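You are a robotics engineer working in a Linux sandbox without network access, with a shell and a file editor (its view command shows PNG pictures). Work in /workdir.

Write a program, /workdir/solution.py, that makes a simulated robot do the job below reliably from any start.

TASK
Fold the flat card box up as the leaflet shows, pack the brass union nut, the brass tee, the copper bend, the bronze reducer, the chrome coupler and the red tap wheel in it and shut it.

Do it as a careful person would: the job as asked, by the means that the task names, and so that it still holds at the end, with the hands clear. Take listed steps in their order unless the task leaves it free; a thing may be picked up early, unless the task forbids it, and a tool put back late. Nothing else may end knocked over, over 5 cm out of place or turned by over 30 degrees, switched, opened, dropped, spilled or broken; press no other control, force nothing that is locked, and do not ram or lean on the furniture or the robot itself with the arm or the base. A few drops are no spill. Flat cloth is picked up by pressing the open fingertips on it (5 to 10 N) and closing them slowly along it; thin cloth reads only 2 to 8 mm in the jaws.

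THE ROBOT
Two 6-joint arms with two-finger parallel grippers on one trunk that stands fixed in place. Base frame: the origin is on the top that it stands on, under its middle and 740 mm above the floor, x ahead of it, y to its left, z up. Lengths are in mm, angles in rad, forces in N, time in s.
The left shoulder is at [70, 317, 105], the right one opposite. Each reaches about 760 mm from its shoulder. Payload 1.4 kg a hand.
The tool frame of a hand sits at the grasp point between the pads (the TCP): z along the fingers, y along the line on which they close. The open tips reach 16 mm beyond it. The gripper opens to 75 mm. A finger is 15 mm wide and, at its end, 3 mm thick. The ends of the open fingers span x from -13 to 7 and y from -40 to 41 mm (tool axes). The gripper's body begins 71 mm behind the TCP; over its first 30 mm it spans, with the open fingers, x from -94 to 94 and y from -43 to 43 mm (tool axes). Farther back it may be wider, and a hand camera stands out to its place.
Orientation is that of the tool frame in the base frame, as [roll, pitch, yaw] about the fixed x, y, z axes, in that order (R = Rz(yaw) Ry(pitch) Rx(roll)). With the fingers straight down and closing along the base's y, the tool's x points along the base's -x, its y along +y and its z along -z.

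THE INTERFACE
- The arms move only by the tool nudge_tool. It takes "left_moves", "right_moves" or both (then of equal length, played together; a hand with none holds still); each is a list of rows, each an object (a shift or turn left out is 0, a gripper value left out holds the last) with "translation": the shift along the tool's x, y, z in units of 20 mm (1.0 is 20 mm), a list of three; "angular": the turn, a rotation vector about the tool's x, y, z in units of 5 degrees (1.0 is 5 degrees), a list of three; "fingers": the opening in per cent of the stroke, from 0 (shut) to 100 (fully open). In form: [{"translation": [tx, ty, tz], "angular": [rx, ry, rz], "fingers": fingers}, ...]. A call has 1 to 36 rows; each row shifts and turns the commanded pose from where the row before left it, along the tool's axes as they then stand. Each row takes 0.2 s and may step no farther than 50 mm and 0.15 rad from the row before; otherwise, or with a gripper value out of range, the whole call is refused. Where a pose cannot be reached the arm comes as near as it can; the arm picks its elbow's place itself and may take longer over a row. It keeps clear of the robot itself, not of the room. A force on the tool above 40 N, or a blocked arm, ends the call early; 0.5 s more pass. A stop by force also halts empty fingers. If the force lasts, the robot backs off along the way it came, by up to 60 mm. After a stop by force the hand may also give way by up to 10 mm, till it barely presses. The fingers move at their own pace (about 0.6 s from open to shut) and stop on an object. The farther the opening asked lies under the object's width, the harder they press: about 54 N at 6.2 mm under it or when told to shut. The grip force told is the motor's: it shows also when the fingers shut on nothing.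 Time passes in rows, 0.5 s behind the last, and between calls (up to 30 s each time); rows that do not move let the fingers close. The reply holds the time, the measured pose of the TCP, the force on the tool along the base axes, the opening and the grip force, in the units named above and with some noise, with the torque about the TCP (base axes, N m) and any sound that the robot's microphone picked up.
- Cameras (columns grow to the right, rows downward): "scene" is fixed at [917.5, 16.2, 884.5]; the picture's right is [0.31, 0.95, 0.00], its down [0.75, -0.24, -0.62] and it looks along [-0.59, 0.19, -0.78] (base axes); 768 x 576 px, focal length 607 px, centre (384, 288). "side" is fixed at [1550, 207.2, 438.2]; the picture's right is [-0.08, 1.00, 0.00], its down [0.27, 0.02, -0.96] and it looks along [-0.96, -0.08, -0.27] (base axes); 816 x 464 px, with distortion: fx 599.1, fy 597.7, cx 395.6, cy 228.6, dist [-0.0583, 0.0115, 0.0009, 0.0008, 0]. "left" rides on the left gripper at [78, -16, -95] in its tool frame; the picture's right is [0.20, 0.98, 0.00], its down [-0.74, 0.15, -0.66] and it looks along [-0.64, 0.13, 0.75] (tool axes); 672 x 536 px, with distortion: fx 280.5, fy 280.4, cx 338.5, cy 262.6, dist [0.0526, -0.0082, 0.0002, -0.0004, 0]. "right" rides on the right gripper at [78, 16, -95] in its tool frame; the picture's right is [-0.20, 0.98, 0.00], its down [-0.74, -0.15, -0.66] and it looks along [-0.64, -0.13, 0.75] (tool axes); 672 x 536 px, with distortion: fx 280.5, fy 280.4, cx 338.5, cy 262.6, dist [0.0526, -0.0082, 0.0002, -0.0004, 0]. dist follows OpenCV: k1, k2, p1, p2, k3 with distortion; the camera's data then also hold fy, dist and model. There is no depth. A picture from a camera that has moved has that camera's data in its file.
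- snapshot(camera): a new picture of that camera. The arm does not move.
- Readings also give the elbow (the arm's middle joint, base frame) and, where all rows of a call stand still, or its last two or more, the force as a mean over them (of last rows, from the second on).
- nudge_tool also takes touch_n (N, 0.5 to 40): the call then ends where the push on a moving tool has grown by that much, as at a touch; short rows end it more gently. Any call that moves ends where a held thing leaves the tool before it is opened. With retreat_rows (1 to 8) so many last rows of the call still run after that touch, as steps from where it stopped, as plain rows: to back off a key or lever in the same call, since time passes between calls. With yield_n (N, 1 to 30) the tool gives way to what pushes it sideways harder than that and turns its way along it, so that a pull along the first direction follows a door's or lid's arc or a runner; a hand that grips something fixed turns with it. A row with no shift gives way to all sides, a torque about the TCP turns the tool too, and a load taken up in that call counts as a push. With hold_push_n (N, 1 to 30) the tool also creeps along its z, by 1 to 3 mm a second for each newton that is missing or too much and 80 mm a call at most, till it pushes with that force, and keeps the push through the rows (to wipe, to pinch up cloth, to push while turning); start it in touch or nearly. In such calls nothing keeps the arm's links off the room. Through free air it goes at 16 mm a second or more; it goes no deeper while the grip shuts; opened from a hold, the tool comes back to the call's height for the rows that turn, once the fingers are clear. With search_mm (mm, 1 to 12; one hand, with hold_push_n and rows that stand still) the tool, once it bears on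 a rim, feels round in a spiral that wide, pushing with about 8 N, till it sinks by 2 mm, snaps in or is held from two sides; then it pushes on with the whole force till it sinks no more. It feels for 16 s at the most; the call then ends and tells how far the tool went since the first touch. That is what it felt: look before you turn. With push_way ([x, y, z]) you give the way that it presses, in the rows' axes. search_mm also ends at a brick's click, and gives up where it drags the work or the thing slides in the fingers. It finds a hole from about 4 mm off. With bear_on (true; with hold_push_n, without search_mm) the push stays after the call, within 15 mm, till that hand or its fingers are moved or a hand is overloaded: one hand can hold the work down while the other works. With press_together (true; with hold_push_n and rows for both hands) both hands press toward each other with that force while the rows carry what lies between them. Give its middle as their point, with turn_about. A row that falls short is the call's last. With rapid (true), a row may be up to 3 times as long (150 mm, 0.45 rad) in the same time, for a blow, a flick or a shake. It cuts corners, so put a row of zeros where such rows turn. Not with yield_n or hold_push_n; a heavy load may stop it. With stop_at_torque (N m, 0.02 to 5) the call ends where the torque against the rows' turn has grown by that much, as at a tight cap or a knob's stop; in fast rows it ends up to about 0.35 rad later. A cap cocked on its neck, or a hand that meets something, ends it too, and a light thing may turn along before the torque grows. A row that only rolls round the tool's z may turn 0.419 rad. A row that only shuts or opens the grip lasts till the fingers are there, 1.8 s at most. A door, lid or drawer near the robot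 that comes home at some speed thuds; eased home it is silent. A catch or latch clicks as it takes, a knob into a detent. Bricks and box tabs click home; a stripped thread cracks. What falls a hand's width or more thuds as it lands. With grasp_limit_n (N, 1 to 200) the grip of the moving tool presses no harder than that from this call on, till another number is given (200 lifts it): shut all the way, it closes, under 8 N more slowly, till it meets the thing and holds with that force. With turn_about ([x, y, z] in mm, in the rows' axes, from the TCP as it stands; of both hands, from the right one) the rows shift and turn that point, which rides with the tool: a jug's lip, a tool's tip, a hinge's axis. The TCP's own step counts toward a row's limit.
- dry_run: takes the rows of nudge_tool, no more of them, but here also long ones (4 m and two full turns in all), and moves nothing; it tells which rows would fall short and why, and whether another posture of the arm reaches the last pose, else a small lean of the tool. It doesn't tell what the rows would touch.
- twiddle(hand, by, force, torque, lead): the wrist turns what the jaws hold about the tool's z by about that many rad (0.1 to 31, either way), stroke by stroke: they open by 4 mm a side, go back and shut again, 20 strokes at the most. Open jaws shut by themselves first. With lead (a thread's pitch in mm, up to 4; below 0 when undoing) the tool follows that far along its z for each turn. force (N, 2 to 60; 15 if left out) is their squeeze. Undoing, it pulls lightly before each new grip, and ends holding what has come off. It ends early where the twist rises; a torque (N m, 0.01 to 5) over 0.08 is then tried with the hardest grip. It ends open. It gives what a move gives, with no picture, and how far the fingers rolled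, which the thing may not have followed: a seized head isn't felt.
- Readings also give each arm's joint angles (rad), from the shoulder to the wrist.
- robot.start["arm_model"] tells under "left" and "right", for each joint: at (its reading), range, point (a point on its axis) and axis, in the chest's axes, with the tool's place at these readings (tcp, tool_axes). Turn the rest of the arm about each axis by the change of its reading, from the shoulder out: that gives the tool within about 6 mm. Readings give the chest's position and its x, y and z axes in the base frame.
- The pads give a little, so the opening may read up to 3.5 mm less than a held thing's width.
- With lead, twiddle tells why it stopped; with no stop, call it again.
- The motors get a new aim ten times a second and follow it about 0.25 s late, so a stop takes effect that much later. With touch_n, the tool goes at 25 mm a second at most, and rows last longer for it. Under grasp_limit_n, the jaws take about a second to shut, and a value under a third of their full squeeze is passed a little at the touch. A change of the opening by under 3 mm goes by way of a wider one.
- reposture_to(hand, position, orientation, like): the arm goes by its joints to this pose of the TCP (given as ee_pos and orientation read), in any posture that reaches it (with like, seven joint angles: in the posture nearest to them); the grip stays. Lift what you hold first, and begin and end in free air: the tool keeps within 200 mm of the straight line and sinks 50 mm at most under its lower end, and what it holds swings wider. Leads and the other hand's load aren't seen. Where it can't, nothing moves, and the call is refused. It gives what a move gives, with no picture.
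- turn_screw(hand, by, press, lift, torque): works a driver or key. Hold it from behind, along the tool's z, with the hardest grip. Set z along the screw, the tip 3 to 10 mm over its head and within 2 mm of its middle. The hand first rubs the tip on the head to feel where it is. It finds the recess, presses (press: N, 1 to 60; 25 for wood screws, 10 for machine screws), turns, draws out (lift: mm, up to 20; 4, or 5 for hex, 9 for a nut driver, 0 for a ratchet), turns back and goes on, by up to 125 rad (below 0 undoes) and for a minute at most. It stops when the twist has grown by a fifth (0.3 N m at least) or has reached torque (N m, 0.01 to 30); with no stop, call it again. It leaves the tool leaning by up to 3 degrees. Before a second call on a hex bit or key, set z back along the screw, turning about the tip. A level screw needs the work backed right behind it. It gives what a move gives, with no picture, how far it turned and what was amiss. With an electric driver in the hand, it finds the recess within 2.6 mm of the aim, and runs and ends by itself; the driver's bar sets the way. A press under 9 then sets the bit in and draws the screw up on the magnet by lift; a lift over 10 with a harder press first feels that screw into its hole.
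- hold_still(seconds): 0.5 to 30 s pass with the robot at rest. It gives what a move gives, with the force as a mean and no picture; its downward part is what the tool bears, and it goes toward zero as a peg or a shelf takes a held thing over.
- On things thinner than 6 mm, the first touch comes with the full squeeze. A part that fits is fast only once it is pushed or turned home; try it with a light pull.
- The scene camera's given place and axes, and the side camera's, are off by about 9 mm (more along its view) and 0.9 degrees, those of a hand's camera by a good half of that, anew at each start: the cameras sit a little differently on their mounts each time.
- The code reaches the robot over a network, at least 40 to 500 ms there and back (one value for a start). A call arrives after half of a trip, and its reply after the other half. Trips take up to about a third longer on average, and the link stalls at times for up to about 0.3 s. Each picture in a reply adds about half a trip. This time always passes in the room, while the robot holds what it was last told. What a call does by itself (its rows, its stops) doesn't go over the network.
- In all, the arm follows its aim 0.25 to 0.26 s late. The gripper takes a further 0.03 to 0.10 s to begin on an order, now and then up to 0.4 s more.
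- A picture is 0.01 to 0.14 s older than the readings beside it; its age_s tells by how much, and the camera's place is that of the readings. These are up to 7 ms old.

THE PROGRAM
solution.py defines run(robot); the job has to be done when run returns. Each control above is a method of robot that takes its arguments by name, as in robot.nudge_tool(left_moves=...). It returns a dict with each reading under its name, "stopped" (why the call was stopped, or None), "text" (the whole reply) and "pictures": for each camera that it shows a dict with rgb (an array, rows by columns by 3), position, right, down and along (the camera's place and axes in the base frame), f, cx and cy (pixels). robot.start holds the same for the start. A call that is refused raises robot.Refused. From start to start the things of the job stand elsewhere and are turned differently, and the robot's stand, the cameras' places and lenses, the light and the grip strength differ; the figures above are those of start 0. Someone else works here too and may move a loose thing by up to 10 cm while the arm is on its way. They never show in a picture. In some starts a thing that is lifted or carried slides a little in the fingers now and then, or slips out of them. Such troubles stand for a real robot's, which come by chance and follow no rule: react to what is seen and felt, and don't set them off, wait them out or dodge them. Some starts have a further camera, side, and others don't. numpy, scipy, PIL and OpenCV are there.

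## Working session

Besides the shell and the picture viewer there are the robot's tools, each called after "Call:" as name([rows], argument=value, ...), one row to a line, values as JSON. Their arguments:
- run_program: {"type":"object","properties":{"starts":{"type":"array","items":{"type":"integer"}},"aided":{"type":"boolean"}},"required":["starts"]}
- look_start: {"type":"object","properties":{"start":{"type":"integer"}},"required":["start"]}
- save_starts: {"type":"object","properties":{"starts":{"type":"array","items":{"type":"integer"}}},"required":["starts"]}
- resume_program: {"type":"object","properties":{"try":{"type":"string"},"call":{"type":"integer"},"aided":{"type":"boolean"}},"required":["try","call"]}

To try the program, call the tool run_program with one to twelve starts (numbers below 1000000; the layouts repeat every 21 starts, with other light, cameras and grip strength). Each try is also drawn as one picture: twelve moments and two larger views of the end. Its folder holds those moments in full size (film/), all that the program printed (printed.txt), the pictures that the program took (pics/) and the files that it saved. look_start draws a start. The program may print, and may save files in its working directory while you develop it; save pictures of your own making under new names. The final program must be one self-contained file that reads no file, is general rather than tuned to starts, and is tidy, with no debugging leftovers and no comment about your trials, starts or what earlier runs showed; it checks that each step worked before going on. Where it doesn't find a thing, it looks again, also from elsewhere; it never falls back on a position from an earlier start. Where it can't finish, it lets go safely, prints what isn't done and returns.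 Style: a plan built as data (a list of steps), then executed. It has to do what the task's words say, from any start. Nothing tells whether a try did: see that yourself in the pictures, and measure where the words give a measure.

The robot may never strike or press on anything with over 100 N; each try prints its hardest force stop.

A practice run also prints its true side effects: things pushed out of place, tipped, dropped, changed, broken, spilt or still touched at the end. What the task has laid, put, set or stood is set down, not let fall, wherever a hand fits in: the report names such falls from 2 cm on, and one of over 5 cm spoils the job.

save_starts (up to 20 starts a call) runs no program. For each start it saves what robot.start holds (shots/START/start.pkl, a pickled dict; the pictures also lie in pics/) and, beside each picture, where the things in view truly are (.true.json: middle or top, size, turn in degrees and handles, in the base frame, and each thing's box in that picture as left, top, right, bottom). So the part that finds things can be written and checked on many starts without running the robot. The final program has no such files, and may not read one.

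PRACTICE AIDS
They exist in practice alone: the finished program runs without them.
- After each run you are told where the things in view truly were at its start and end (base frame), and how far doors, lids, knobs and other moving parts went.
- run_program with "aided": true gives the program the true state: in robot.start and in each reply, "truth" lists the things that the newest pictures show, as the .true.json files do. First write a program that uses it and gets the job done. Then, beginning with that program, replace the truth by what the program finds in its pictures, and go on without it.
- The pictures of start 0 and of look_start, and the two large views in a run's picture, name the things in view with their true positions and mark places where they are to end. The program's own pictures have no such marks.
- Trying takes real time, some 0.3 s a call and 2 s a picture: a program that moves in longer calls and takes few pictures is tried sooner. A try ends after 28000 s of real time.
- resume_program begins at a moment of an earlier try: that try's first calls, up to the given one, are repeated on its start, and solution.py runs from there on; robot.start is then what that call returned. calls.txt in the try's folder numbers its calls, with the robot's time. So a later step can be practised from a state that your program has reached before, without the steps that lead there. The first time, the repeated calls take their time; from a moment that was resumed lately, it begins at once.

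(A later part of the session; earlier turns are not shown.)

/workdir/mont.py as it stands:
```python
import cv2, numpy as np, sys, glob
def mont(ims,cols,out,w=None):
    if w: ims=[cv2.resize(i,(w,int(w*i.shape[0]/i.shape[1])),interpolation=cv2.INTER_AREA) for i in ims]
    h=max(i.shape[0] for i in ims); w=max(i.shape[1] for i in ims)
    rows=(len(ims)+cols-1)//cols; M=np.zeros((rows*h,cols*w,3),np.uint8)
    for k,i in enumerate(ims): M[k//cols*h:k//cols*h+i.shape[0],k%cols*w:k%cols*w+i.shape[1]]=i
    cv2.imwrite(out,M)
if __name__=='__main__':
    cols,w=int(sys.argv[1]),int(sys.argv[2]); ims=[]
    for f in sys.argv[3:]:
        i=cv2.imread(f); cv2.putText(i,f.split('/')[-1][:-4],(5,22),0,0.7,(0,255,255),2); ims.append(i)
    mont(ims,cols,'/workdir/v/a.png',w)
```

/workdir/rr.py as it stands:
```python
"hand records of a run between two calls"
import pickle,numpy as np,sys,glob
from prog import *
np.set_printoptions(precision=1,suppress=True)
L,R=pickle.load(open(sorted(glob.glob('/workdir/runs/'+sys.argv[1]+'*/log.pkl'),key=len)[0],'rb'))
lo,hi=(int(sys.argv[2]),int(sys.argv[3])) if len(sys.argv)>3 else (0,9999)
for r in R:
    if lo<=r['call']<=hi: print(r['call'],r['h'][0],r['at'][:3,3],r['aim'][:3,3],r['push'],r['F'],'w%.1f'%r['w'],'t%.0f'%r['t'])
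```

```bash
cd /workdir; cat src/c_sight.py; ls runs/083_start2026/views
```

```text
# ---------------------------------------------------------------- seeing the box

class View:
    """A picture, the pose of its camera, and balls that cover the robot at that moment."""

    def __init__(self, picture, camera, balls):
        self.pose, self.balls = camera, balls
        self.rgb = np.asarray(picture["rgb"], np.float32)
        self.focal = np.array([picture["f"], picture.get("fy", picture["f"])])
        self.centre = np.array([picture["cx"], picture["cy"]])
        self.lens = picture.get("dist", np.zeros(5))
        self.cardness = np.log(np.maximum(self.rgb @ np.float32([0.5, 0.5, -0.5]), 0) + 20)
        self.warmth = cv2.GaussianBlur(np.log((self.rgb[..., 0] + 8) / (self.rgb[..., 2] + 8)), (0, 0), 1)
        self.slopes = {}

    def pixels(self, points, camera=None):
        camera = self.pose if camera is None else camera
        c = (points - camera[:3, 3]) @ camera[:3, :3]
        depth = np.maximum(c[..., 2], 1e-3)
        x, y = c[..., 0] / depth, c[..., 1] / depth
        k1, k2, p1, p2, k3 = self.lens
        r = np.minimum(x * x + y * y, 3)
        bent = [x * k + 2 * p1 * x * y + p2 * (r + 2 * x * x), y * k + 2 * p2 * x * y + p1 * (r + 2 * y * y)]
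        return np.stack(bent, -1) * self.focal + self.centre

    def shows(self, points):
        pixels = self.pixels(points)
        framed = ((pixels > 3) & (pixels < np.array(self.rgb.shape[1::-1]) - 4)).all(-1)
        rays, centres = points - self.pose[:3, 3], self.balls[:, :3] - self.pose[:3, 3]
        length = norm(rays, axis=-1, keepdims=True)
        onward = (rays / length) @ centres.T
        nearest = np.clip(onward, 0, length)
        miss = (centres ** 2).sum(1) - 2 * nearest * onward + nearest ** 2
        return framed & (miss > self.balls[:, 3] ** 2).all(-1)

    def slope(self, blur):
        """The gradient of cardness, scaled so that a step reads alike at every blur."""
        if blur not in self.slopes:
            smooth = cv2.GaussianBlur(self.cardness, (0, 0), blur)
            self.slopes[blur] = np.dstack(np.gradient(smooth)[::-1]) * np.float32(2.5 * math.hypot(blur, 1))
        return self.slopes[blur]

    def edge_response(self, points, along, level, tolerance):
        """From -1 to 1: how well the picture shows an edge within so many mm of each point."""
        scale = self.focal[0] / np.median(norm(points[0] - self.pose[:3, 3], axis=-1))
        at = self.pixels(points)
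        way = unit(self.pixels(points + along) - at)
        g = sample(self.slope(2 ** max(round(math.log2(tolerance * scale)), 0)), at)
        inward = g[..., 0] * way[..., 1] - g[..., 1] * way[..., 0]
        return (np.where(level, inward, abs(inward)) - abs((g * way).sum(-1))) / (norm(g, axis=-1) + 0.2)


def sample(image, pixels):
    return cv2.remap(image, pixels.astype(np.float32), None, cv2.INTER_LINEAR, borderMode=cv2.BORDER_REPLICATE)


def grid(*axes):
    return np.stack(np.meshgrid(*axes, indexing="ij"), -1).reshape(-1, len(axes))


def placed(points, moves):
    """The points once for each move (x, y, yaw)."""
    c, s = cos(moves[:, 2:]), sin(moves[:, 2:])
    x, y, z = points.T
    return np.stack([c * x - s * y + moves[:, :1], s * x + c * y + moves[:, 1:2], z + 0 * c], -1)


def find_box(views, frame, angles, reach, twist, panels=PANELS, finest=0.4):
    """The box frame near the given one that fits the views best, and how well it fits (0 to 1)."""
    step, quality = max(reach / 8, 2.0), 0
    while step >= finest:
        turns = max(math.ceil(twist / step * 3), 1)
        shifts = np.arange(-reach, reach + 0.01, step)
        moves = grid(shifts, shifts, np.linspace(-twist, twist, 2 * turns + 1))
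        score, count = np.zeros(len(moves)), 0
        for view in views:
            points, along, level = visible_edges(view, frame, angles, panels)
            if len(points) < 20:
                continue
            every = slice(None, None, max(int(step / 3), 1))
            points, along, level = points[every], along[every], level[every]
            count += len(points)
            for i in range(0, len(moves), 300):
                part = moves[i:i + 300]
                score[i:i + 300] += view.edge_response(
                    apply(frame, placed(points, part)), placed(along, part * [0, 0, 1]) @ frame[:3, :3].T,
                    level, step * 0.6).sum(1)
        if not count:
            return frame, 0
        frame, quality = frame @ planar(*moves[score.argmax()]), score.max() / count
        reach, twist, step = step * 1.5, step / 2, step / 2
    return frame, quality


def search_box(view, frame, angles, turns):
    """As find_box, for a box that may lie far from that frame and be turned by about one of these angles."""
    guesses = [find_box([view], frame @ planar(0, 0, yaw), angles, 150, 15, finest=8) for yaw in turns]
    guesses.sort(key=lambda guess: -guess[1])
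    return max((find_box([view], frame, angles, 16, 4) for frame, _ in guesses[:3]), key=lambda guess: guess[1])


def find_angle(views, frame, angles, name, likely):
    """The angle of a crease that fits the views best, and how well it fits (0 to 1)."""
    trials, scores, counts = np.arange(0, 131, 2.0), [], []
    slack = 2.4 if name in carried_by("back wall") else 1.2
    for angle in trials:
        response = []
        for view in views:
            points, along, level = visible_edges(view, frame, {**angles, name: angle}, carried_by(name))
            if len(points):
                near = apply(frame, points + slack * np.vstack([np.eye(3), -np.eye(3), np.zeros(3)])[:, None])
                response += [*view.edge_response(near, along @ frame[:3, :3].T, level, 0.6 * slack).max(0)]
        scores.append(np.sum(response))
        counts.append(len(response))
    scores, counts = np.array(scores), np.array(counts)
    usual = np.median(scores / np.maximum(counts, 1))
    best = np.argmax((scores - usual * counts) / np.sqrt(counts + 10) + 1.2 * np.exp(-((trials - likely) / 14) ** 2))
    return trials[best], scores[best] / (counts[best] + 5)


def rough_camera(view, frame):
    """Where the camera stood, seen from the flat blank, by ever narrower rounds of random trials."""
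    eye = apply(inv(frame), view.pose[:3, 3])
    points, along, level = (part[::2] for part in visible_edges(view, frame, {}))
    random, mean, spread = np.random.default_rng(0), np.zeros(6), np.diag([15, 15, 6, 2.5, 2.5, 3.0]) ** 2
    for tolerance in np.geomspace(9, 1.2, 12):
        moves = random.multivariate_normal(mean, spread, 1200)
        turns = Rotation.from_rotvec(moves[:, 3:], degrees=True).as_matrix().transpose(0, 2, 1)
        moved = (points - eye) @ turns + eye + moves[:, None, :3]
        score = view.edge_response(apply(frame, moved), along @ turns @ frame[:3, :3].T, level, tolerance).mean(1)
        best = moves[np.argsort(-score)[:50]]
        mean, spread = best.mean(0), np.cov(best.T) * 1.5
    return inv(frame @ shift(*mean[:3]) @ about(eye, rotation(np.radians(mean[3:])))) @ view.pose


def find_camera(view, frame):
    """As rough_camera, but to a fraction of a pixel; None if the blank does not show as it should."""
    if len(visible_edges(view, frame, {})[0]) < 80:
        return None
    camera = rough_camera(view, frame)
    view.slopes.clear()
    points, along, _ = visible_edges(view, view.pose @ inv(camera), {})
    brightness = cv2.GaussianBlur(view.rgb[..., :2].mean(2) + 25, (0, 0), 0.7)
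    for reach in (6, 4, 3, 3):
        at = view.pixels(points, camera)
        outward = unit(view.pixels(points + along, camera) - at)[:, ::-1] * [-1, 1]
        offsets = np.arange(-reach - 1, reach + 1.1, 0.5)
        profile = sample(brightness, at[:, None] + outward[:, None] * offsets[:, None])
        fall = (profile[:, :-2] - profile[:, 2:]) / (profile.max(1, keepdims=True) + 1)
        k = fall[:, 1:-1].argmax(1) + 1
        a, b, c = (fall[np.arange(len(k)), k + i] for i in (-1, 0, 1))
        edge = at + outward * (offsets[k + 1] + np.clip((a - c) / (a - 2 * b + c - 1e-9) / 4, -0.5, 0.5))[:, None]

        def misses(x):
            return ((view.pixels(points, camera @ small_motion(x)) - edge) * outward).sum(1)[b > 0.05]

        x = least_squares(lambda x: np.r_[misses(x), x * 0.05], np.zeros(6), loss="cauchy", f_scale=reach / 6).x
        fitting = (abs(misses(x)) < 1).sum()
        camera = camera @ small_motion(x)
    return camera if fitting > max(60, 0.6 * len(points)) else None


FINGERTIPS = np.array([(6, -39.5, 0), (6, 39.5, 0)])


def find_fingertips(arm, views):
    """The pixels of the two open fingertips, which stay dark while the card passes behind them."""
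    cardness = np.max([cv2.GaussianBlur(np.exp(view.cardness), (0, 0), 0.7) for view in views], 0)
    tips = []
    for x, y in views[0].pixels(FINGERTIPS, arm.mount).astype(int):
        window = cardness[y - 40:y + 50, x - 40:x + 40]
        threshold = (np.median(window[:30]) + np.percentile(window[-15:], 10)) / 2
        _, labels, stats, _ = cv2.connectedComponentsWithStats((window < threshold).astype(np.uint8))
        finger = 1 + stats[1:, cv2.CC_STAT_AREA].argmax()
        top = stats[finger, cv2.CC_STAT_TOP]
        tips.append([x - 40 + np.nonzero(labels[top:top + 2] == finger)[1].mean(), y - 40.5 + top])
    return np.array(tips)


Sighting = namedtuple("Sighting", "hand joints view camera placement")


def fit_arms(arms, sightings, placements):
    """Both arms' errors and the blank's placements that fit the sightings best, and each sighting's miss."""
    views = {hand: [s.view for s in sightings if s.hand == hand] for hand in HANDS}
    tips = {hand: find_fingertips(arms[hand], views[hand]) for hand in HANDS}
    sightings = [s for s in sightings if s.camera is not None]

    def unpack(x):
        errors = dict(zip(HANDS, ERROR_MEAN + x[:46].reshape(2, -1) * ERROR_SPREAD))
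        return errors, [T @ planar(*move) for T, move in zip(placements, x[46:].reshape(-1, 3))]

    def misses(errors, frames):
        for s in sightings:
            arm, e = arms[s.hand], errors[s.hand]
            miss = inv(arm.tip(s.joints, e)) @ frames[s.placement] @ s.camera @ inv(arm.true_mount(e))
            yield np.r_[miss[:3, 3], np.degrees(rotation_vector(miss[:3, :3])) * 2.5]

    def residuals(x):
        errors, frames = unpack(x)
        off = [views[h][0].pixels(FINGERTIPS, arms[h].true_mount(errors[h])) - tips[h] for h in HANDS]
        return np.r_[np.ravel(list(misses(errors, frames))) / 0.7, np.ravel(off) / 1.5, x[:46], x[46:] / 100]

    errors, frames = unpack(least_squares(residuals, np.zeros(46 + 3 * len(placements)), method="lm", ftol=1e-3).x)
    return errors, frames, [norm(miss) for miss in misses(errors, frames)]


def find_table(sights, arms):
    """The table frame, from the edge that the right arm is clamped to, where the warm wood ends.

    A sight is a view and the frame of the blank in it. The origin lies abreast of the left arm.
    """
    way, distance, foot, flat = -20, 60, arms["right"].foot, panel_poses({})
    for ways, distances, gap in ((np.arange(-70, 71, 1.5), np.arange(-48, 49, 6.0), 9),
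                                 (np.arange(-10, 10.1, 0.5), np.arange(-40, 41, 2.0), 3.5),
                                 (np.arange(-1, 1.1, 0.1), np.arange(-8, 8.1, 1.0), 2.5)):
        lines = grid(way + ways, distance + distances)
        outward = np.c_[cos(lines[:, 0]), sin(lines[:, 0])]
        moves = np.c_[foot[:2] + lines[:, 1:] * outward, lines[:, 0]]
        spots = np.array([placed(grid([side], np.linspace(100, 750, 28), [0]), moves) for side in (-gap, gap)])
        score = np.zeros(len(lines))
        for view, blank in sights:
            shown = np.vstack([view.shows(part).all(0) for part in np.array_split(spots, 20, axis=1)])
            shown[shown] = ~behind_card(apply(inv(blank), spots[0][shown]), 1000 * UP, flat)
            inner, outer = view.pixels(spots)
            nearness = np.minimum(norm(np.gradient(inner, axis=1), axis=-1) / 20, 1)
            step = np.clip(sample(view.warmth, inner) - sample(view.warmth, outer), -0.15, 0.15)
            above = outward @ (view.pose[:2, 3] - foot[:2]) < lines[:, 1]
            score += (step * nearness * shown).sum(1) * above
        way, distance = lines[score.argmax()]
    if score.max() < 0.7:
        raise Failed("the table's edge is not to be seen")
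    table = planar(*(foot + distance * compass(way))[:2], way + 90)
    return table @ shift(x=apply(inv(table), arms["left"].foot)[0])
000.png
001.png
002.png
003.png
```

```bash
cd /workdir; python3 mont.py 2 760 runs/083_start2026/views/000.png runs/083_start2021/views/001.png; sed -n 1,70p runs/083_start2021/dev.txt | cut -c1-220; grep -h search_box runs/08[023]*/dev.txt | awk '{print $5}' | sort | uniq -c | tr '\n' ' '
```

```text
STEP 0 find the box call 0 t 0 real 0 mem 108
   view 0 s true (-25.5 195.2 10.0) 
     search_box (-5.2 207.5 9.0) q0.42 1.6s
   view 1 s true (-25.5 195.2 10.0) 
     search_box (-5.6 207.4 8.9) q0.47 1.8s
   view 2 l true (-25.5 195.2 10.0) 
   view 3 l true (-25.5 195.2 10.0) 
   view 4 l true (-25.5 195.2 10.0) 
   view 5 l true (-25.5 195.2 10.0) 
   view 6 r true (-25.5 195.2 10.0) 
   view 7 r true (-25.5 195.2 10.0) 
   view 8 r true (-25.5 195.2 10.0) 
   view 9 r true (-25.5 195.2 10.0) 
     fit_arms (-33.3 204.0 9.9) misses [0.3 1.1 0.6 0.7 2.7 3.5 5.8 1.1] 0.4s
Trouble in the step 'find the box': the looks at the blank disagree.
   view 10 s true (-25.5 195.2 10.0) 
     search_box (-5.6 207.4 8.9) q0.47 1.9s
   view 11 s true (-25.5 195.2 10.0) 
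     search_box (-5.6 207.4 8.9) q0.47 1.8s
   view 12 l true (-25.5 195.2 10.0) 
   view 13 l true (-25.5 195.2 10.0) 
   view 14 l true (-25.5 195.2 10.0) 
   view 15 l true (-25.5 195.2 10.0) 
   view 16 r true (-25.5 195.2 10.0) 
   view 17 r true (-25.5 195.2 10.0) 
   view 18 r true (-25.5 195.2 10.0) 
   view 19 r true (-25.5 195.2 10.0) 
     fit_arms (-35.2 204.8 9.2) misses [0.1 0.9 0.6 0.7 4.1 5.1 8.9 1.9] 0.4s
Trouble in the step 'find the box': the looks at the blank disagree.
   view 20 s true (-25.5 195.2 10.0) 
     search_box (-5.6 207.0 8.9) q0.47 1.8s
   view 21 s true (-25.5 195.2 10.0) 
     search_box (-5.6 207.4 8.9) q0.47 1.8s
   view 22 l true (-25.5 195.2 10.0) 
   view 23 l true (-25.5 195.2 10.0) 
   view 24 l true (-25.5 195.2 10.0) 
   view 25 l true (-25.5 195.2 10.0) 
   view 26 r true (-25.5 195.2 10.0) 
   view 27 r true (-25.5 195.2 10.0) 
   view 28 r true (-25.5 195.2 10.0) 
   view 29 r true (-25.5 195.2 10.0) 
     fit_arms (-28.0 203.7 10.7) misses [0.4 1.1 0.6 0.7 0.6 0.6 0.7 0.9] 0.4s
     find_table (4.7 8.2 0.6) 1.0s
STEP 1 slide it to the table's edge call 96 t 149 real 242 mem 238
   view 30 l true (-42.5 52.4 6.0) 
   view 31 r true (-42.5 52.4 6.0) 
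     find_box (-48.6 53.5 5.8) q0.40 0.3s
   view 32 l true (-46.7 31.2 2.0) 
   view 33 r true (-46.7 31.2 2.0) 
     find_box (-52.0 32.1 1.7) q0.39 0.4s
STEP 2 measure the arms against it call 110 t 176 real 292 mem 238
   view 34 s true (-46.7 31.2 2.0) 
   view 35 l true (-46.7 31.2 2.0) 
   view 36 r true (-46.7 31.2 2.0) 
     find_box (-51.5 31.6 1.9) q0.50 0.1s
   view 37 l true (-46.7 31.2 2.0) 
   view 38 l true (-46.7 31.2 2.0) 
   view 39 l true (-46.7 31.2 2.0) 
   view 40 l true (-46.7 31.2 2.0) 
   view 41 l true (-46.7 31.2 2.0) 
   view 42 l true (-46.7 31.2 2.0) 
   view 43 r true (-46.7 31.2 2.0) 
   view 44 r true (-46.7 31.2 2.0) 
   view 45 r true (-46.7 31.2 2.0) 
   view 46 r true (-46.7 31.2 2.0) 
   view 47 r true (-46.7 31.2 2.0) 
   view 48 r true (-46.7 31.2 2.0) 
     fit_arms (-32.5 195.8 10.2) (-53.0 30.8 2.0) misses [0.4 0.8 0.9 0.7 0.9 0.8 0.6 1.3 0.6 0.6 0.6 0.9 0.6 1.  0.6 0.5 0.8 1.1 1.  1. ] 1.0s
     find_table (6.3 6.8 0.8) 2.9s
STEP 3 raise the left side call 153 t 248 real 395 mem 301
      4 q0.12       1 q0.21       1 q0.22       1 q0.23       1 q0.24       2 q0.26       1 q0.27       2 q0.28       1 q0.29       1 q0.30       1 q0.31       3 q0.32       1 q0.33       2 q0.34       1 q0.36       3 q0.37       1 q0.39       1 q0.40       1 q0.41       1 q0.42       1 q0.43       1 q0.44       5 q0.45       4 q0.46       9 q0.47       3 q0.48       4 q0.51       1 q0.52       2 q0.53       2 q0.54 
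```

View /workdir/v/a.png

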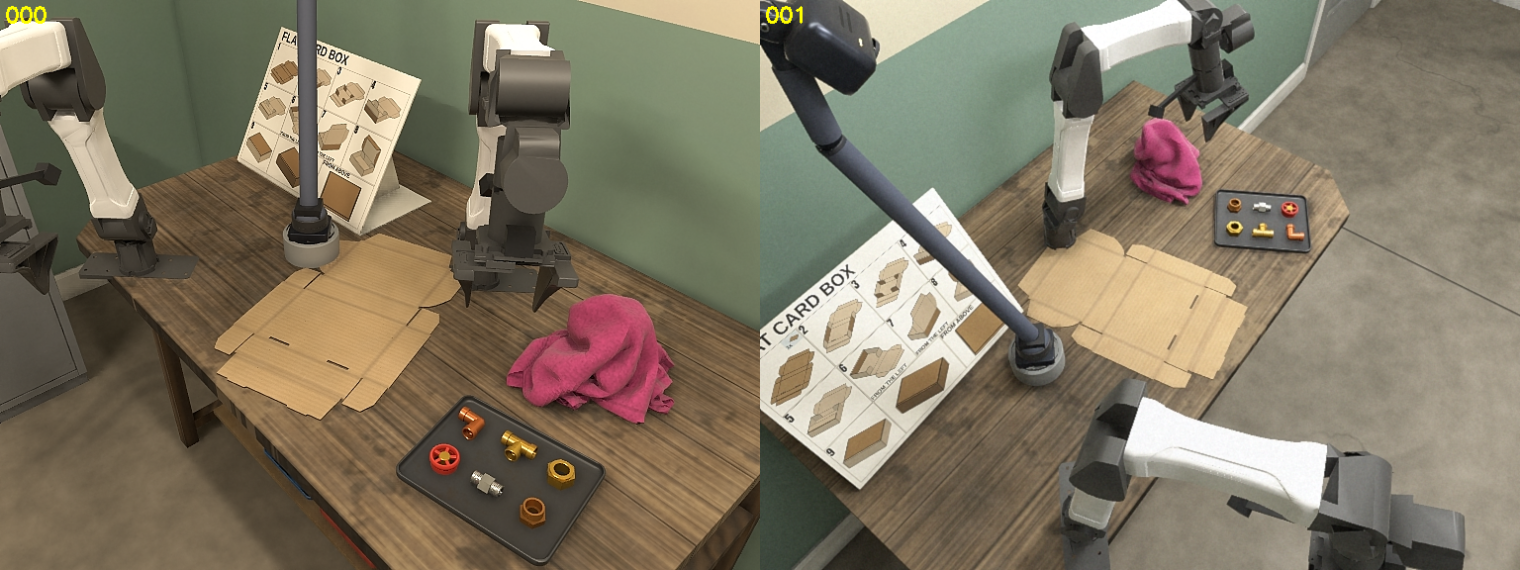

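```bash
cd /workdir; d=runs/083_start2021/views; python3 mont.py 4 400 $d/00[6-9].png $d/01[6-9].png $d/02[6-9].png; grep -n -A32 "STEP 24" runs/083_start2024/dev.txt | cut -c1-220; python3 rr.py 083_start2024 390 404
```

```text
227:STEP 24 pack the copper bend call 386 t 636 real 1203 mem 622
228-     grasp_for copper bend way 90 w36 head -78 pitch 15 at [307.8 157.9] 0.0s
229-   view 82 l true (-49.5 53.8 -1.0) rw=
230-     find_fittings bend 0.76 e(3 10 1), coupler 0.55 e(5 12 174), wheel 0.47 e(0 9) 0.6s
231-     grasp_for copper bend way 90 w36 head -78 pitch 15 at [308.1 156.5] 0.0s
232-   view 83 l true (-49.5 53.8 -1.0) rs=
233-   view 84 s true (-49.5 53.8 -1.0) rs=
234-     find_box (-59.5 57.7 -1.0) q0.32 0.1s
235-     find_box (52.0 69.1 12.9) q0.20 0.3s
236-   view 85 l true (-49.5 53.8 -1.0) rbe
237-     find_box (-62.0 62.7 0.3) q0.16 0.1s
238-     find_box (-61.5 62.8 0.2) q0.16 0.1s
239-  !! 398 stopped in row 1 (left hand): the force on the tool passed its limit at 40 N (the readings are from after the stop); the commanded pose is now the measured one
240-Trouble in the step 'pack the copper bend': stopped in row 1 (left hand): the force on the tool passed its limit at 40 N (the readings are from after the stop); the commanded pose is now the measured one.
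241-   view 86 l true (-49.5 53.8 -1.0) bw=
242-     find_box (-61.9 56.2 -1.0) q0.21 0.1s
243-     find_box (-61.7 56.2 -1.1) q0.21 0.1s
244-     find_fittings nut 0.44 e(-9 7), tee 0.62 e(1 10 2), bend 0.62 e(13 6 0) 0.5s
245-STEP 25 pack the bronze reducer call 404 t 658 real 1248 mem 622
246-     grasp_for bronze reducer way 120 w31 head -47 pitch 15 at [264.7  16.6] 0.1s
247-   view 87 l true (-49.5 53.8 -1.0) rs=
248-     find_fittings reducer 0.87 e(3 7), coupler 0.78 e(5 8 5) 0.5s
249-     grasp_for bronze reducer way 120 w31 head -47 pitch 15 at [264.4  18.1] 0.1s
250-   view 88 l true (-49.5 53.8 -1.0) rs=
251-   view 89 s true (-49.5 53.8 -1.0) rs=
252-     find_box (-58.9 57.2 -1.5) q0.33 0.1s
253-     find_box (52.6 67.0 12.1) q0.20 0.2s
254-   view 90 l true (-49.5 53.8 -1.0) ls=
255-     find_box (-61.0 53.7 -0.5) q0.28 0.1s
256-     find_box (-60.7 53.4 -0.1) q0.29 0.1s
257-   view 91 l true (-49.5 53.8 -1.0) wt=
258-     find_box (-61.5 52.3 -1.5) q0.24 0.1s
259-     find_box (-60.5 54.2 -0.2) q0.23 0.1s
390 l [307.3 158.8   8.2] [308.1 156.5   7.4] [0. 0. 0.] [-0.9  2.7  0.2] w34.1 t644
391 l [309.1 158.   47.2] [308.1 156.5  47.4] [0. 0. 0.] [-1.5  0.5 -2.1] w34.1 t645
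392 l [153.7   6.8  64.2] [155.    5.1  65.9] [0. 0. 0.] [-0.4  1.3 -1.1] w34.1 t647
395 l [51.1 36.8 63.3] [52.  33.1 66.4] [0. 0. 0.] [-0.1 -1.8 -0.3] w34.1 t649
397 l [52.3 13.7 33.6] [52.  33.1  5.4] [ 0.  0. -1.] [-0.2  0.4 15.9] w33.8 t651
400 l [53.5 27.3  7.1] [53.5 27.3  7.1] [0. 0. 0.] [0.6 0.1 1.8] w43.0 t654
401 l [55.3 26.7  7.2] [53.5 27.3  7. ] [0. 0. 0.] [ 0.6 -0.1  2.8] w58.8 t655
402 l [ 52.3  44.  100.8] [52.2 43.3 99.9] [0. 0. 0.] [ 0.1  0.5 -1.5] w58.9 t657
403 l [ 0.3 25.6 93.5] [-0.  25.1 94.9] [0. 0. 0.] [ 1.   4.4 -1.8] w61.9 t658
```

View /workdir/v/a.png

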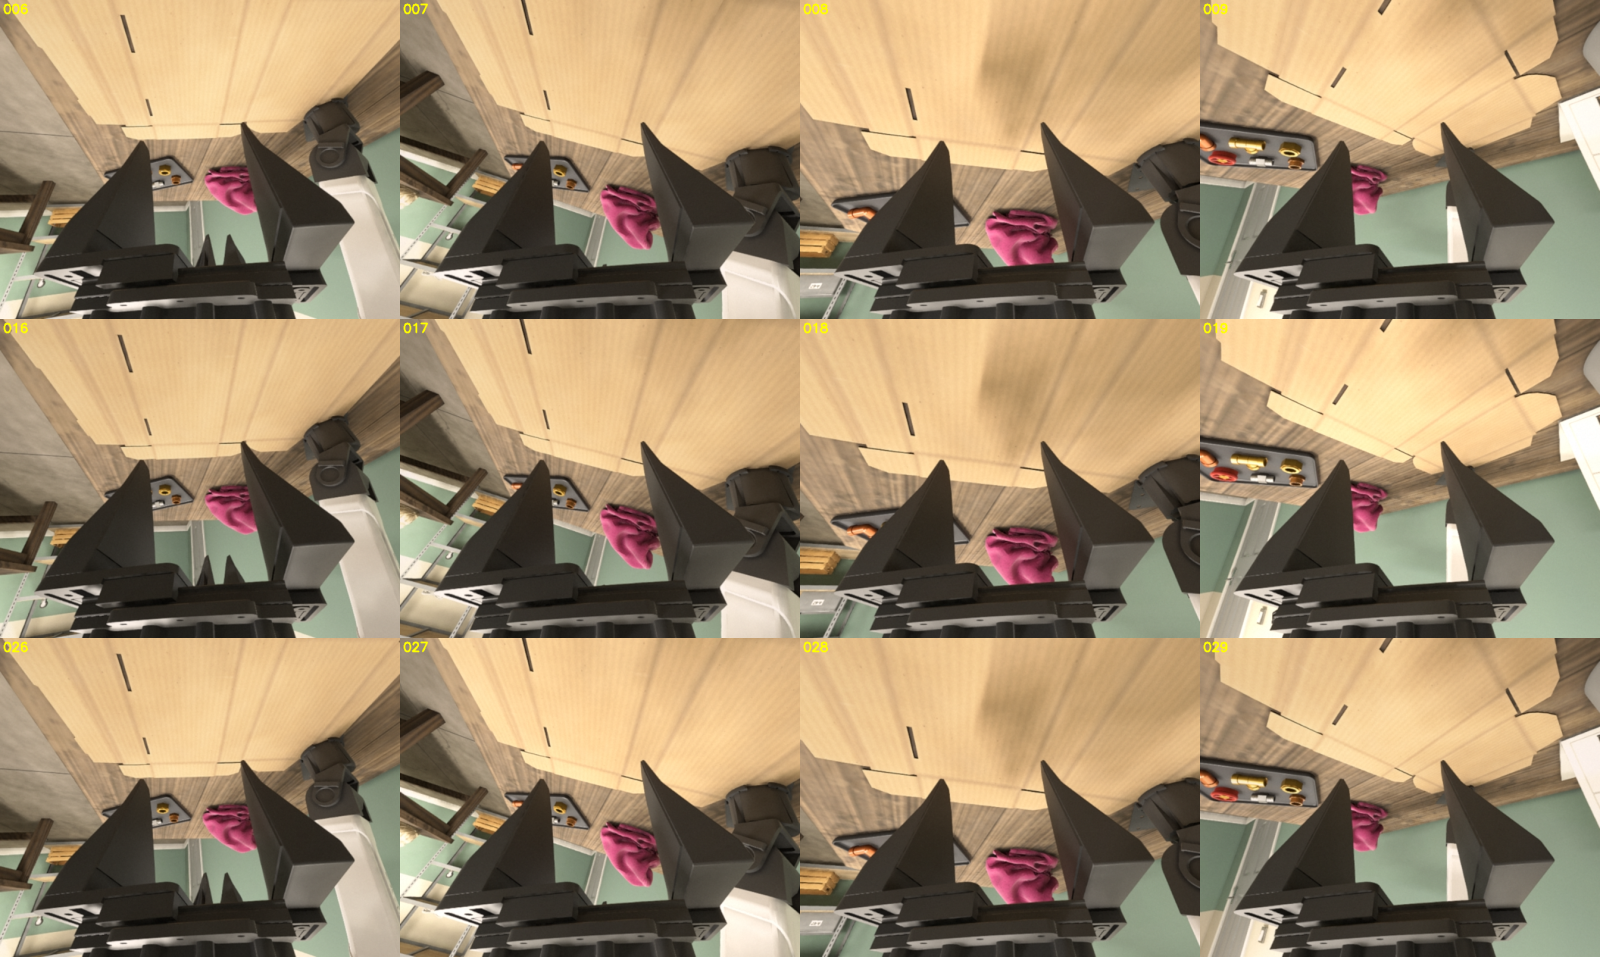

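```bash
cd /workdir; ls *.py | tr '\n' ' '; grep -n "def " ov*.py 2>/dev/null | head; d=runs/083_start2024/views; python3 mont.py 3 560 $d/083.png $d/085.png $d/086.png runs/083_start2023/views/1{05,06,07}.png; grep -n -A60 "STEP 25" runs/083_start2023/dev.txt | grep -v find_box | cut -c1-200
```

```text
a1.py boxm.py build.py col.py dev.py dry.py e1.py e2.py e3.py ed.py ex.py ex_good.py f1.py f10.py f11.py f12.py f2.py f3.py f4.py f5.py f6.py f7.py f8.py f9.py fit0.py fit1.py full.py geo.py ls1.py mont.py mot.py mot2.py moved.py off.py off2.py prog.py prog_079.py prog_082.py prog_083.py replay.py res.py res_at.py rr.py s1.py s2.py s3.py s4.py s5.py s6.py s7.py s8.py show.py showt.py solution.py sumr.py sumt.py t.py t10.py t11.py t2.py t3.py t4.py t5.py t6.py t7.py t8.py t9.py tb1.py tb2.py 240:STEP 25 pack the bronze reducer call 402 t 736 real 1299 mem 599
241-     grasp_for bronze reducer way 150 w31 head -35 pitch 15 at [402.8 137.4] 0.1s
242-   view 87 l true (-61.6 53.1 -1.0) rw=
243-     find_fittings reducer 0.70 e(-4 5), coupler 0.75 e(-6 3 0), wheel 0.62 e(-5 4) 0.6s
244-     grasp_for bronze reducer way 150 w31 head -35 pitch 15 at [402.8 137.4] 0.1s
245-   view 88 l true (-61.6 53.1 -1.0) rs=
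246-   view 89 s true (-61.6 53.1 -1.0) rs=
249-   view 90 l true (-61.6 53.1 -1.0) ls=
252-   view 91 l true (-61.6 53.1 -1.0) rbe
255-     find_fittings nut 0.72 e(-3 2), tee 0.81 e(-2 4 3), bend 0.74 e(-3 3 4), reducer 0.74 e(0 4), coupler 0.60 e(90 -468 -174) 0.6s
256-STEP 26 pack the chrome coupler call 417 t 758 real 1344 mem 599
257-     grasp_for chrome coupler way 0 w38 head -6 pitch 15 at [394.6  65.4] 0.0s
258-   view 92 l true (-61.6 53.1 -1.0) rs=
259-     find_fittings coupler 0.81 e(-6 2 6), wheel 0.77 e(-5 4) 0.6s
260-     grasp_for chrome coupler way 0 w38 head 0 pitch 15 at [394.5  65.2] 0.0s
261-   view 93 l true (-61.6 53.1 -1.0) rs=
262-   view 94 s true (-61.6 53.1 -1.0) rs=
265-   view 95 l true (-61.6 53.1 -1.0) wt=
268-   view 96 l true (-61.6 53.1 -1.0) wt=
271-     find_fittings nut 0.78 e(-3 1), tee 0.80 e(-1 5 2), bend 0.76 e(-2 4 3), reducer 0.73 e(2 5), coupler 0.76 e(79 -25 -86) 0.6s
272-STEP 27 pack the red tap wheel call 432 t 781 real 1382 mem 599
273-     grasp_for red tap wheel way 150 w38 head -35 pitch 25 at [390.5  21.2] 0.5s
274-   view 97 l true (-61.6 53.1 -1.0) rs=
275-     find_fittings wheel 0.83 e(-4 4) 0.7s
276-     grasp_for red tap wheel way 150 w38 head -35 pitch 25 at [390.4  19.7] 0.5s
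277-   view 98 l true (-61.6 53.1 -1.0) rs=
278-   view 99 s true (-61.6 53.1 -1.0) rs=
281-   view 100 l true (-61.6 53.1 -1.0) wt=
284-   view 101 l true (-62.3 52.4 -1.0) lbe
287-     find_fittings nut 0.74 e(-2 0), tee 0.80 e(-1 4 2), bend 0.76 e(-1 2 3), reducer 0.73 e(2 5), coupler 0.71 e(79 -27 -87) 0.6s
288-   view 102 l true (-62.3 52.4 -1.0) wt=
290-     find_fittings bend 0.76 e(-2 4 4), reducer 0.81 e(-2 1), coupler 0.77 e(1 4 -176), wheel 0.44 e(-6 0) 0.6s
291-STEP 28 see that all six are in the box call 449 t 806 real 1423 mem 599
292-   view 103 l true (-62.3 52.4 -1.0) lbe
295-     find_fittings nut 0.73 e(-3 0), tee 0.79 e(-1 3 2), bend 0.76 e(-2 2 3), reducer 0.72 e(1 4), coupler 0.73 e(78 -28 -87) 0.6s
296-   view 104 l true (-62.3 52.4 -1.0) wt=
298-     find_fittings tee 0.40 e(8 -1 134), bend 0.77 e(-2 4 3), reducer 0.82 e(-0 2), coupler 0.77 e(1 4 -177), wheel 0.42 e(-6 -0) 0.6s
299-STEP 29 swing the lid over call 453 t 810 real 1433 mem 599
300-   view 105 l true (-62.3 52.4 -1.0) rw=
```

View /workdir/v/a.png

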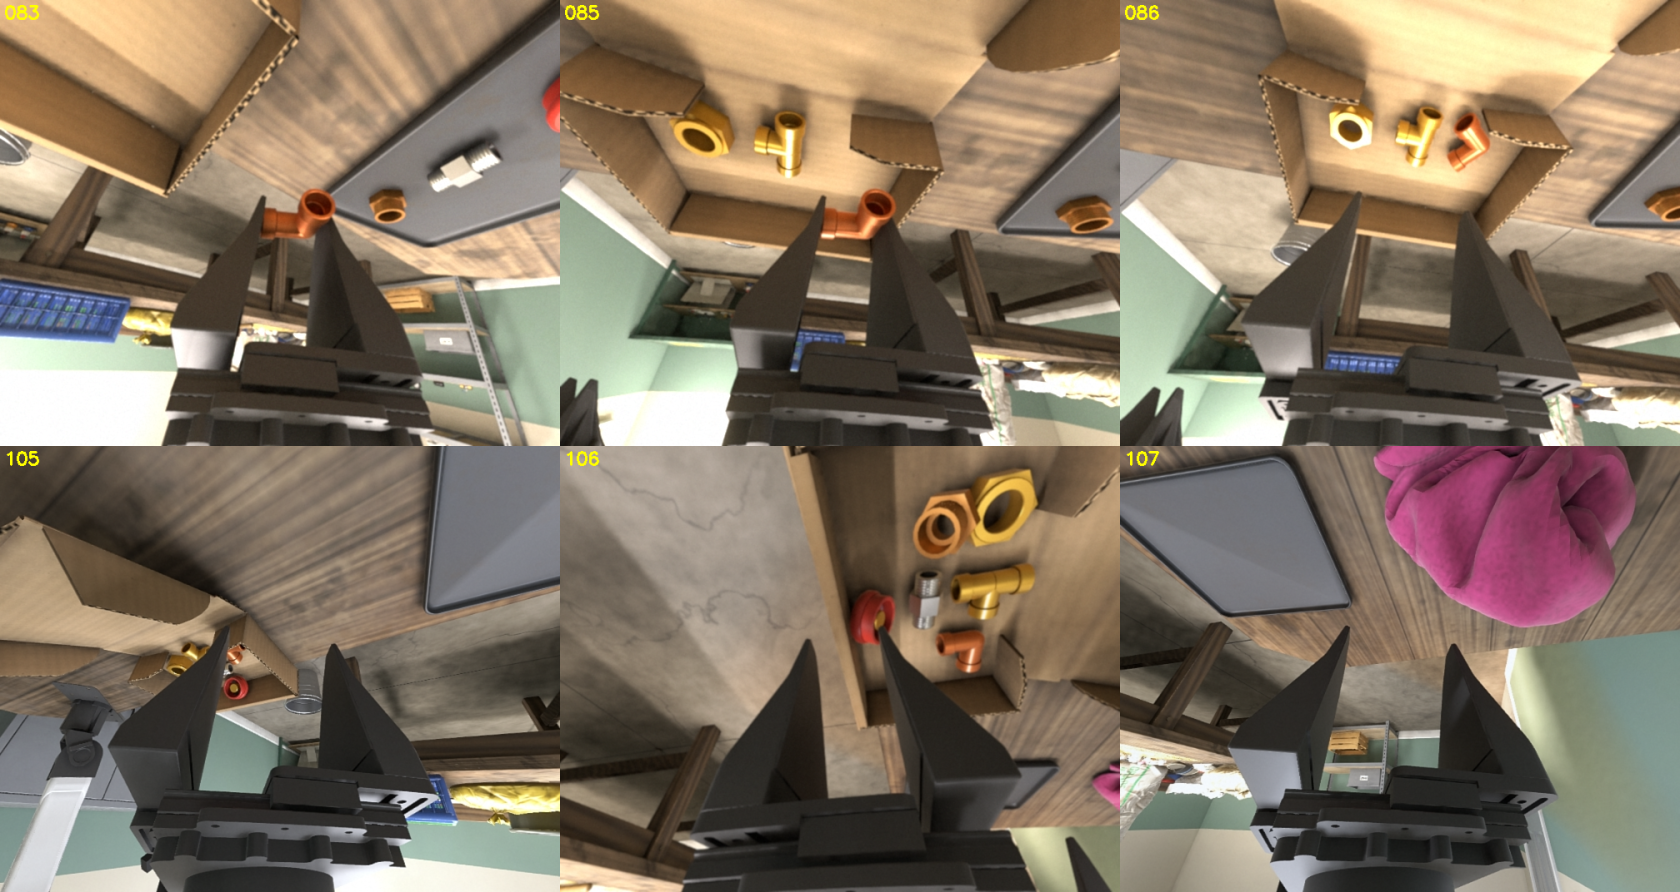

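```bash
cd /workdir; cat src/d_fittings.py; d=runs/083_start2023/views; python3 mont.py 3 560 $d/{090,096,098,100,101,102}.png; python3 rr.py 083_start2023 432 449
```

```text
# ---------------------------------------------------------------- seeing the fittings

# Hues: the range of red's share in its warmth. Balls of that radius about the cores make up its shape.
# Grasps: the direction of closing, the width there, and the place (x, y).
Fitting = namedtuple("Fitting", "hues cores radius grasps")


def ring(hues, width, height):
    cores = [(width / 2 - 4) * compass(way) + z * UP for way in range(0, 360, 15) for z in (4 - height / 2, 0, height / 2 - 4)]
    return Fitting(hues, np.array(cores), 4.5, [(way, width, 0, 0) for way in range(0, 180, 15)])


def pipes(hues, ends, grasps, radius=8.5):
    return Fitting(hues, np.vstack([np.linspace([*a, 0], [*b, 0], 10) for a, b in ends]), radius, grasps)


BRASS = (-0.3, 0.26)
FITTINGS = {
    "brass union nut": ring(BRASS, 34, 15),
    "brass tee": pipes(BRASS, [((-16, -6), (16, -6)), ((0, -6), (0, 9))], [(90, 31, 0, 0), (0, 44, 0, -3)]),
    "copper bend": pipes((0.45, 0.6), [((-9, -9), (11, -9)), ((-9, -9), (-9, 11))], [(0, 36, 0, -5), (90, 36, -5, 0)]),
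    "bronze reducer": ring((0.33, 0.42), 31, 20),
    "chrome coupler": pipes(None, [((-12, 0), (12, 0))], [(90, 22, 0, 0), (0, 38, 0, 0)], 11),
    "red tap wheel": ring((0.7, 1.05), 38, 15),
}
PIXEL = 1.5             # of a top view
MID_HEIGHT = 12.5
PATCH = grid(*[np.arange(-24, 25) * PIXEL] * 2, [0])


def ramp(value, low, high):
    return np.float32(np.clip((value - low) / (high - low), 0, 1))


def blurred(image, mm):
    return cv2.GaussianBlur(image, (0, 0), mm / PIXEL)


def looks_like(rgb, seen, hues):
    """How much each pixel of a top view looks like metal or paint of those hues, from 0 to 1; chrome has none."""
    red, green, blue = np.log(rgb + 8).transpose(2, 0, 1)
    warmth = red - blue
    if hues:
        hue = (red - green) / np.maximum(warmth, 0.1)
        likeness = ramp(warmth, 0.1, 0.9) * ramp(abs(hue - np.clip(hue, *hues)), 0.14, 0)
        return seen * ramp(likeness, min(np.median(likeness[seen]), 0.7), 0.9)
    # On the grey tray chrome shows by its glints, on wood and card as a spot that is less warm.
    ground = np.log(cv2.medianBlur(np.uint8(rgb), 41) + np.float32(8))
    ground_warmth, lighter = np.minimum(ground[..., 0] - ground[..., 2], 0.67), blurred(green, 2) - ground[..., 1]
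    glints = np.maximum(ramp(np.sqrt(abs(cv2.cornerMinEigenVal(green, 7))), 0.04, 0.2), ramp(lighter, 0.08, 0.44))
    glints *= ramp(blurred(ramp(warmth, 0.4, 0.7), 12), 0.18, 0)
    cool = ramp(blurred(ground_warmth - warmth, 6), 0.1, 0.2) * ramp(lighter, -0.58, -0.18)
    tray = ramp(ground_warmth, 0.41, 0.29)
    return seen * (glints * tray + cool * (1 - tray))


def stencil(cores, radius, ray):
    """A kernel that gives the mean over a shape, as it shows along that ray, less the mean around it."""
    across = np.eye(3) - np.outer(ray, ray)
    beyond = cdist(PATCH @ across, cores @ across).min(1).reshape(49, 49) - radius
    on, around = beyond < 0, (beyond > 2) & (beyond < 8)
    return np.float32(on / on.sum() - around / around.sum())


def matches(fitting, likeness, corner, eye):
    """The best few (score, x, y, yaw) of a fitting in a top view that begins at corner and is seen from eye."""
    blobs = cv2.GaussianBlur(likeness, (0, 0), 6) - cv2.GaussianBlur(likeness, (0, 0), 14)
    padded = np.pad(likeness, 32)
    for _ in range(4):
        i, j = np.unravel_index(blobs.argmax(), blobs.shape)
        cv2.circle(blobs, (int(j), int(i)), 20, -1, -1)
        place = corner + PIXEL * np.array([i, j, 0])
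        yaws = range(0, 360, 6) if len(fitting.grasps) < 3 else [0]
        kernels = (stencil(fitting.cores @ turn("z", -yaw), fitting.radius, unit(place - eye)) for yaw in yaws)
        score = np.array([cv2.matchTemplate(padded[i:i + 65, j:j + 65], kernel, cv2.TM_CCORR) for kernel in kernels])
        k, *offset = np.unravel_index(score.argmax(), score.shape)
        yield score.max(), *(place[:2] + PIXEL * (np.array(offset) - 8)), yaws[k]


def find_fittings(view, frame, half, free):
    """The poses and scores of the fittings within half (x, y) of a level frame's origin, at points that are free."""
    axes = [np.arange(-h, h, PIXEL) for h in half]
    points = apply(frame, grid(*axes, [MID_HEIGHT]))
    seen = (view.shows(points) & free(points)).reshape(len(axes[0]), -1)
    if not seen.any():
        return {}
    rgb = sample(view.rgb, view.pixels(points).reshape(*seen.shape, 2))
    corner, eye = np.array([-half[0], -half[1], MID_HEIGHT]), apply(inv(frame), view.pose[:3, 3])
    options = [[None] + [(name, *match) for match in matches(fitting, looks_like(rgb, seen, fitting.hues), corner, eye)
                         if match[0] > 0.37] for name, fitting in FITTINGS.items()]
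    choices = ([option for option in choice if option] for choice in product(*options))
    apart = (c for c in choices if all(math.dist(a[2:4], b[2:4]) > 22 for a, b in combinations(c, 2)))
    best = max(apart, key=lambda choice: sum(option[1] ** 2 for option in choice))
    return {name: (frame @ planar(*place), score) for name, score, *place in best}
433 l [379.4  28.5  81.4] [374.9  32.1  78.2] [0. 0. 0.] [-0.5  1.2  0.4] w54.3 t786
435 l [393.2  22.8   8.5] [390.4  19.7   7.4] [0. 0. 0.] [-0.4  0.8  0.4] w54.3 t789
436 l [389.9  19.6   7.5] [390.4  19.7   7.4] [0. 0. 0.] [-0.6  2.2  0. ] w36.5 t791
437 l [389.7  20.6  43.4] [390.4  19.7  47.4] [0. 0. 0.] [ 0.1  1.1 -1.8] w36.5 t792
438 l [155.6   5.9  62.3] [155.    5.1  65.9] [0. 0. 0.] [ 0.5 -3.5  0.7] w36.5 t794
441 l [ -0.8 -12.8  66.5] [  0.  -13.   66.4] [0. 0. 0.] [ 0.1  2.  -1.7] w36.5 t797
443 l [ -0.1 -18.1  24.2] [  0.  -12.9   5.4] [ 0.  0. -1.] [ 0.7 -0.6 12.2] w36.5 t800
444 l [ 1.2 -9.   4.7] [  0.  -12.9   5.4] [ 0.  0. -1.] [0.4 1.7 5. ] w45.5 t800
445 l [ -0.  -12.   67.2] [  0.  -13.   67.4] [0. 0. 0.] [ 0.3  0.  -1.4] w45.5 t802
446 l [-1.8 26.6 97.7] [ 0.  25.1 94.9] [0. 0. 0.] [ 0.2 -0.1 -1.6] w61.6 t803
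448 l [ 19.2 -33.8  99.4] [ 20.  -35.   99.9] [0. 0. 0.] [-0.3  4.9 -2.5] w61.6 t806
```

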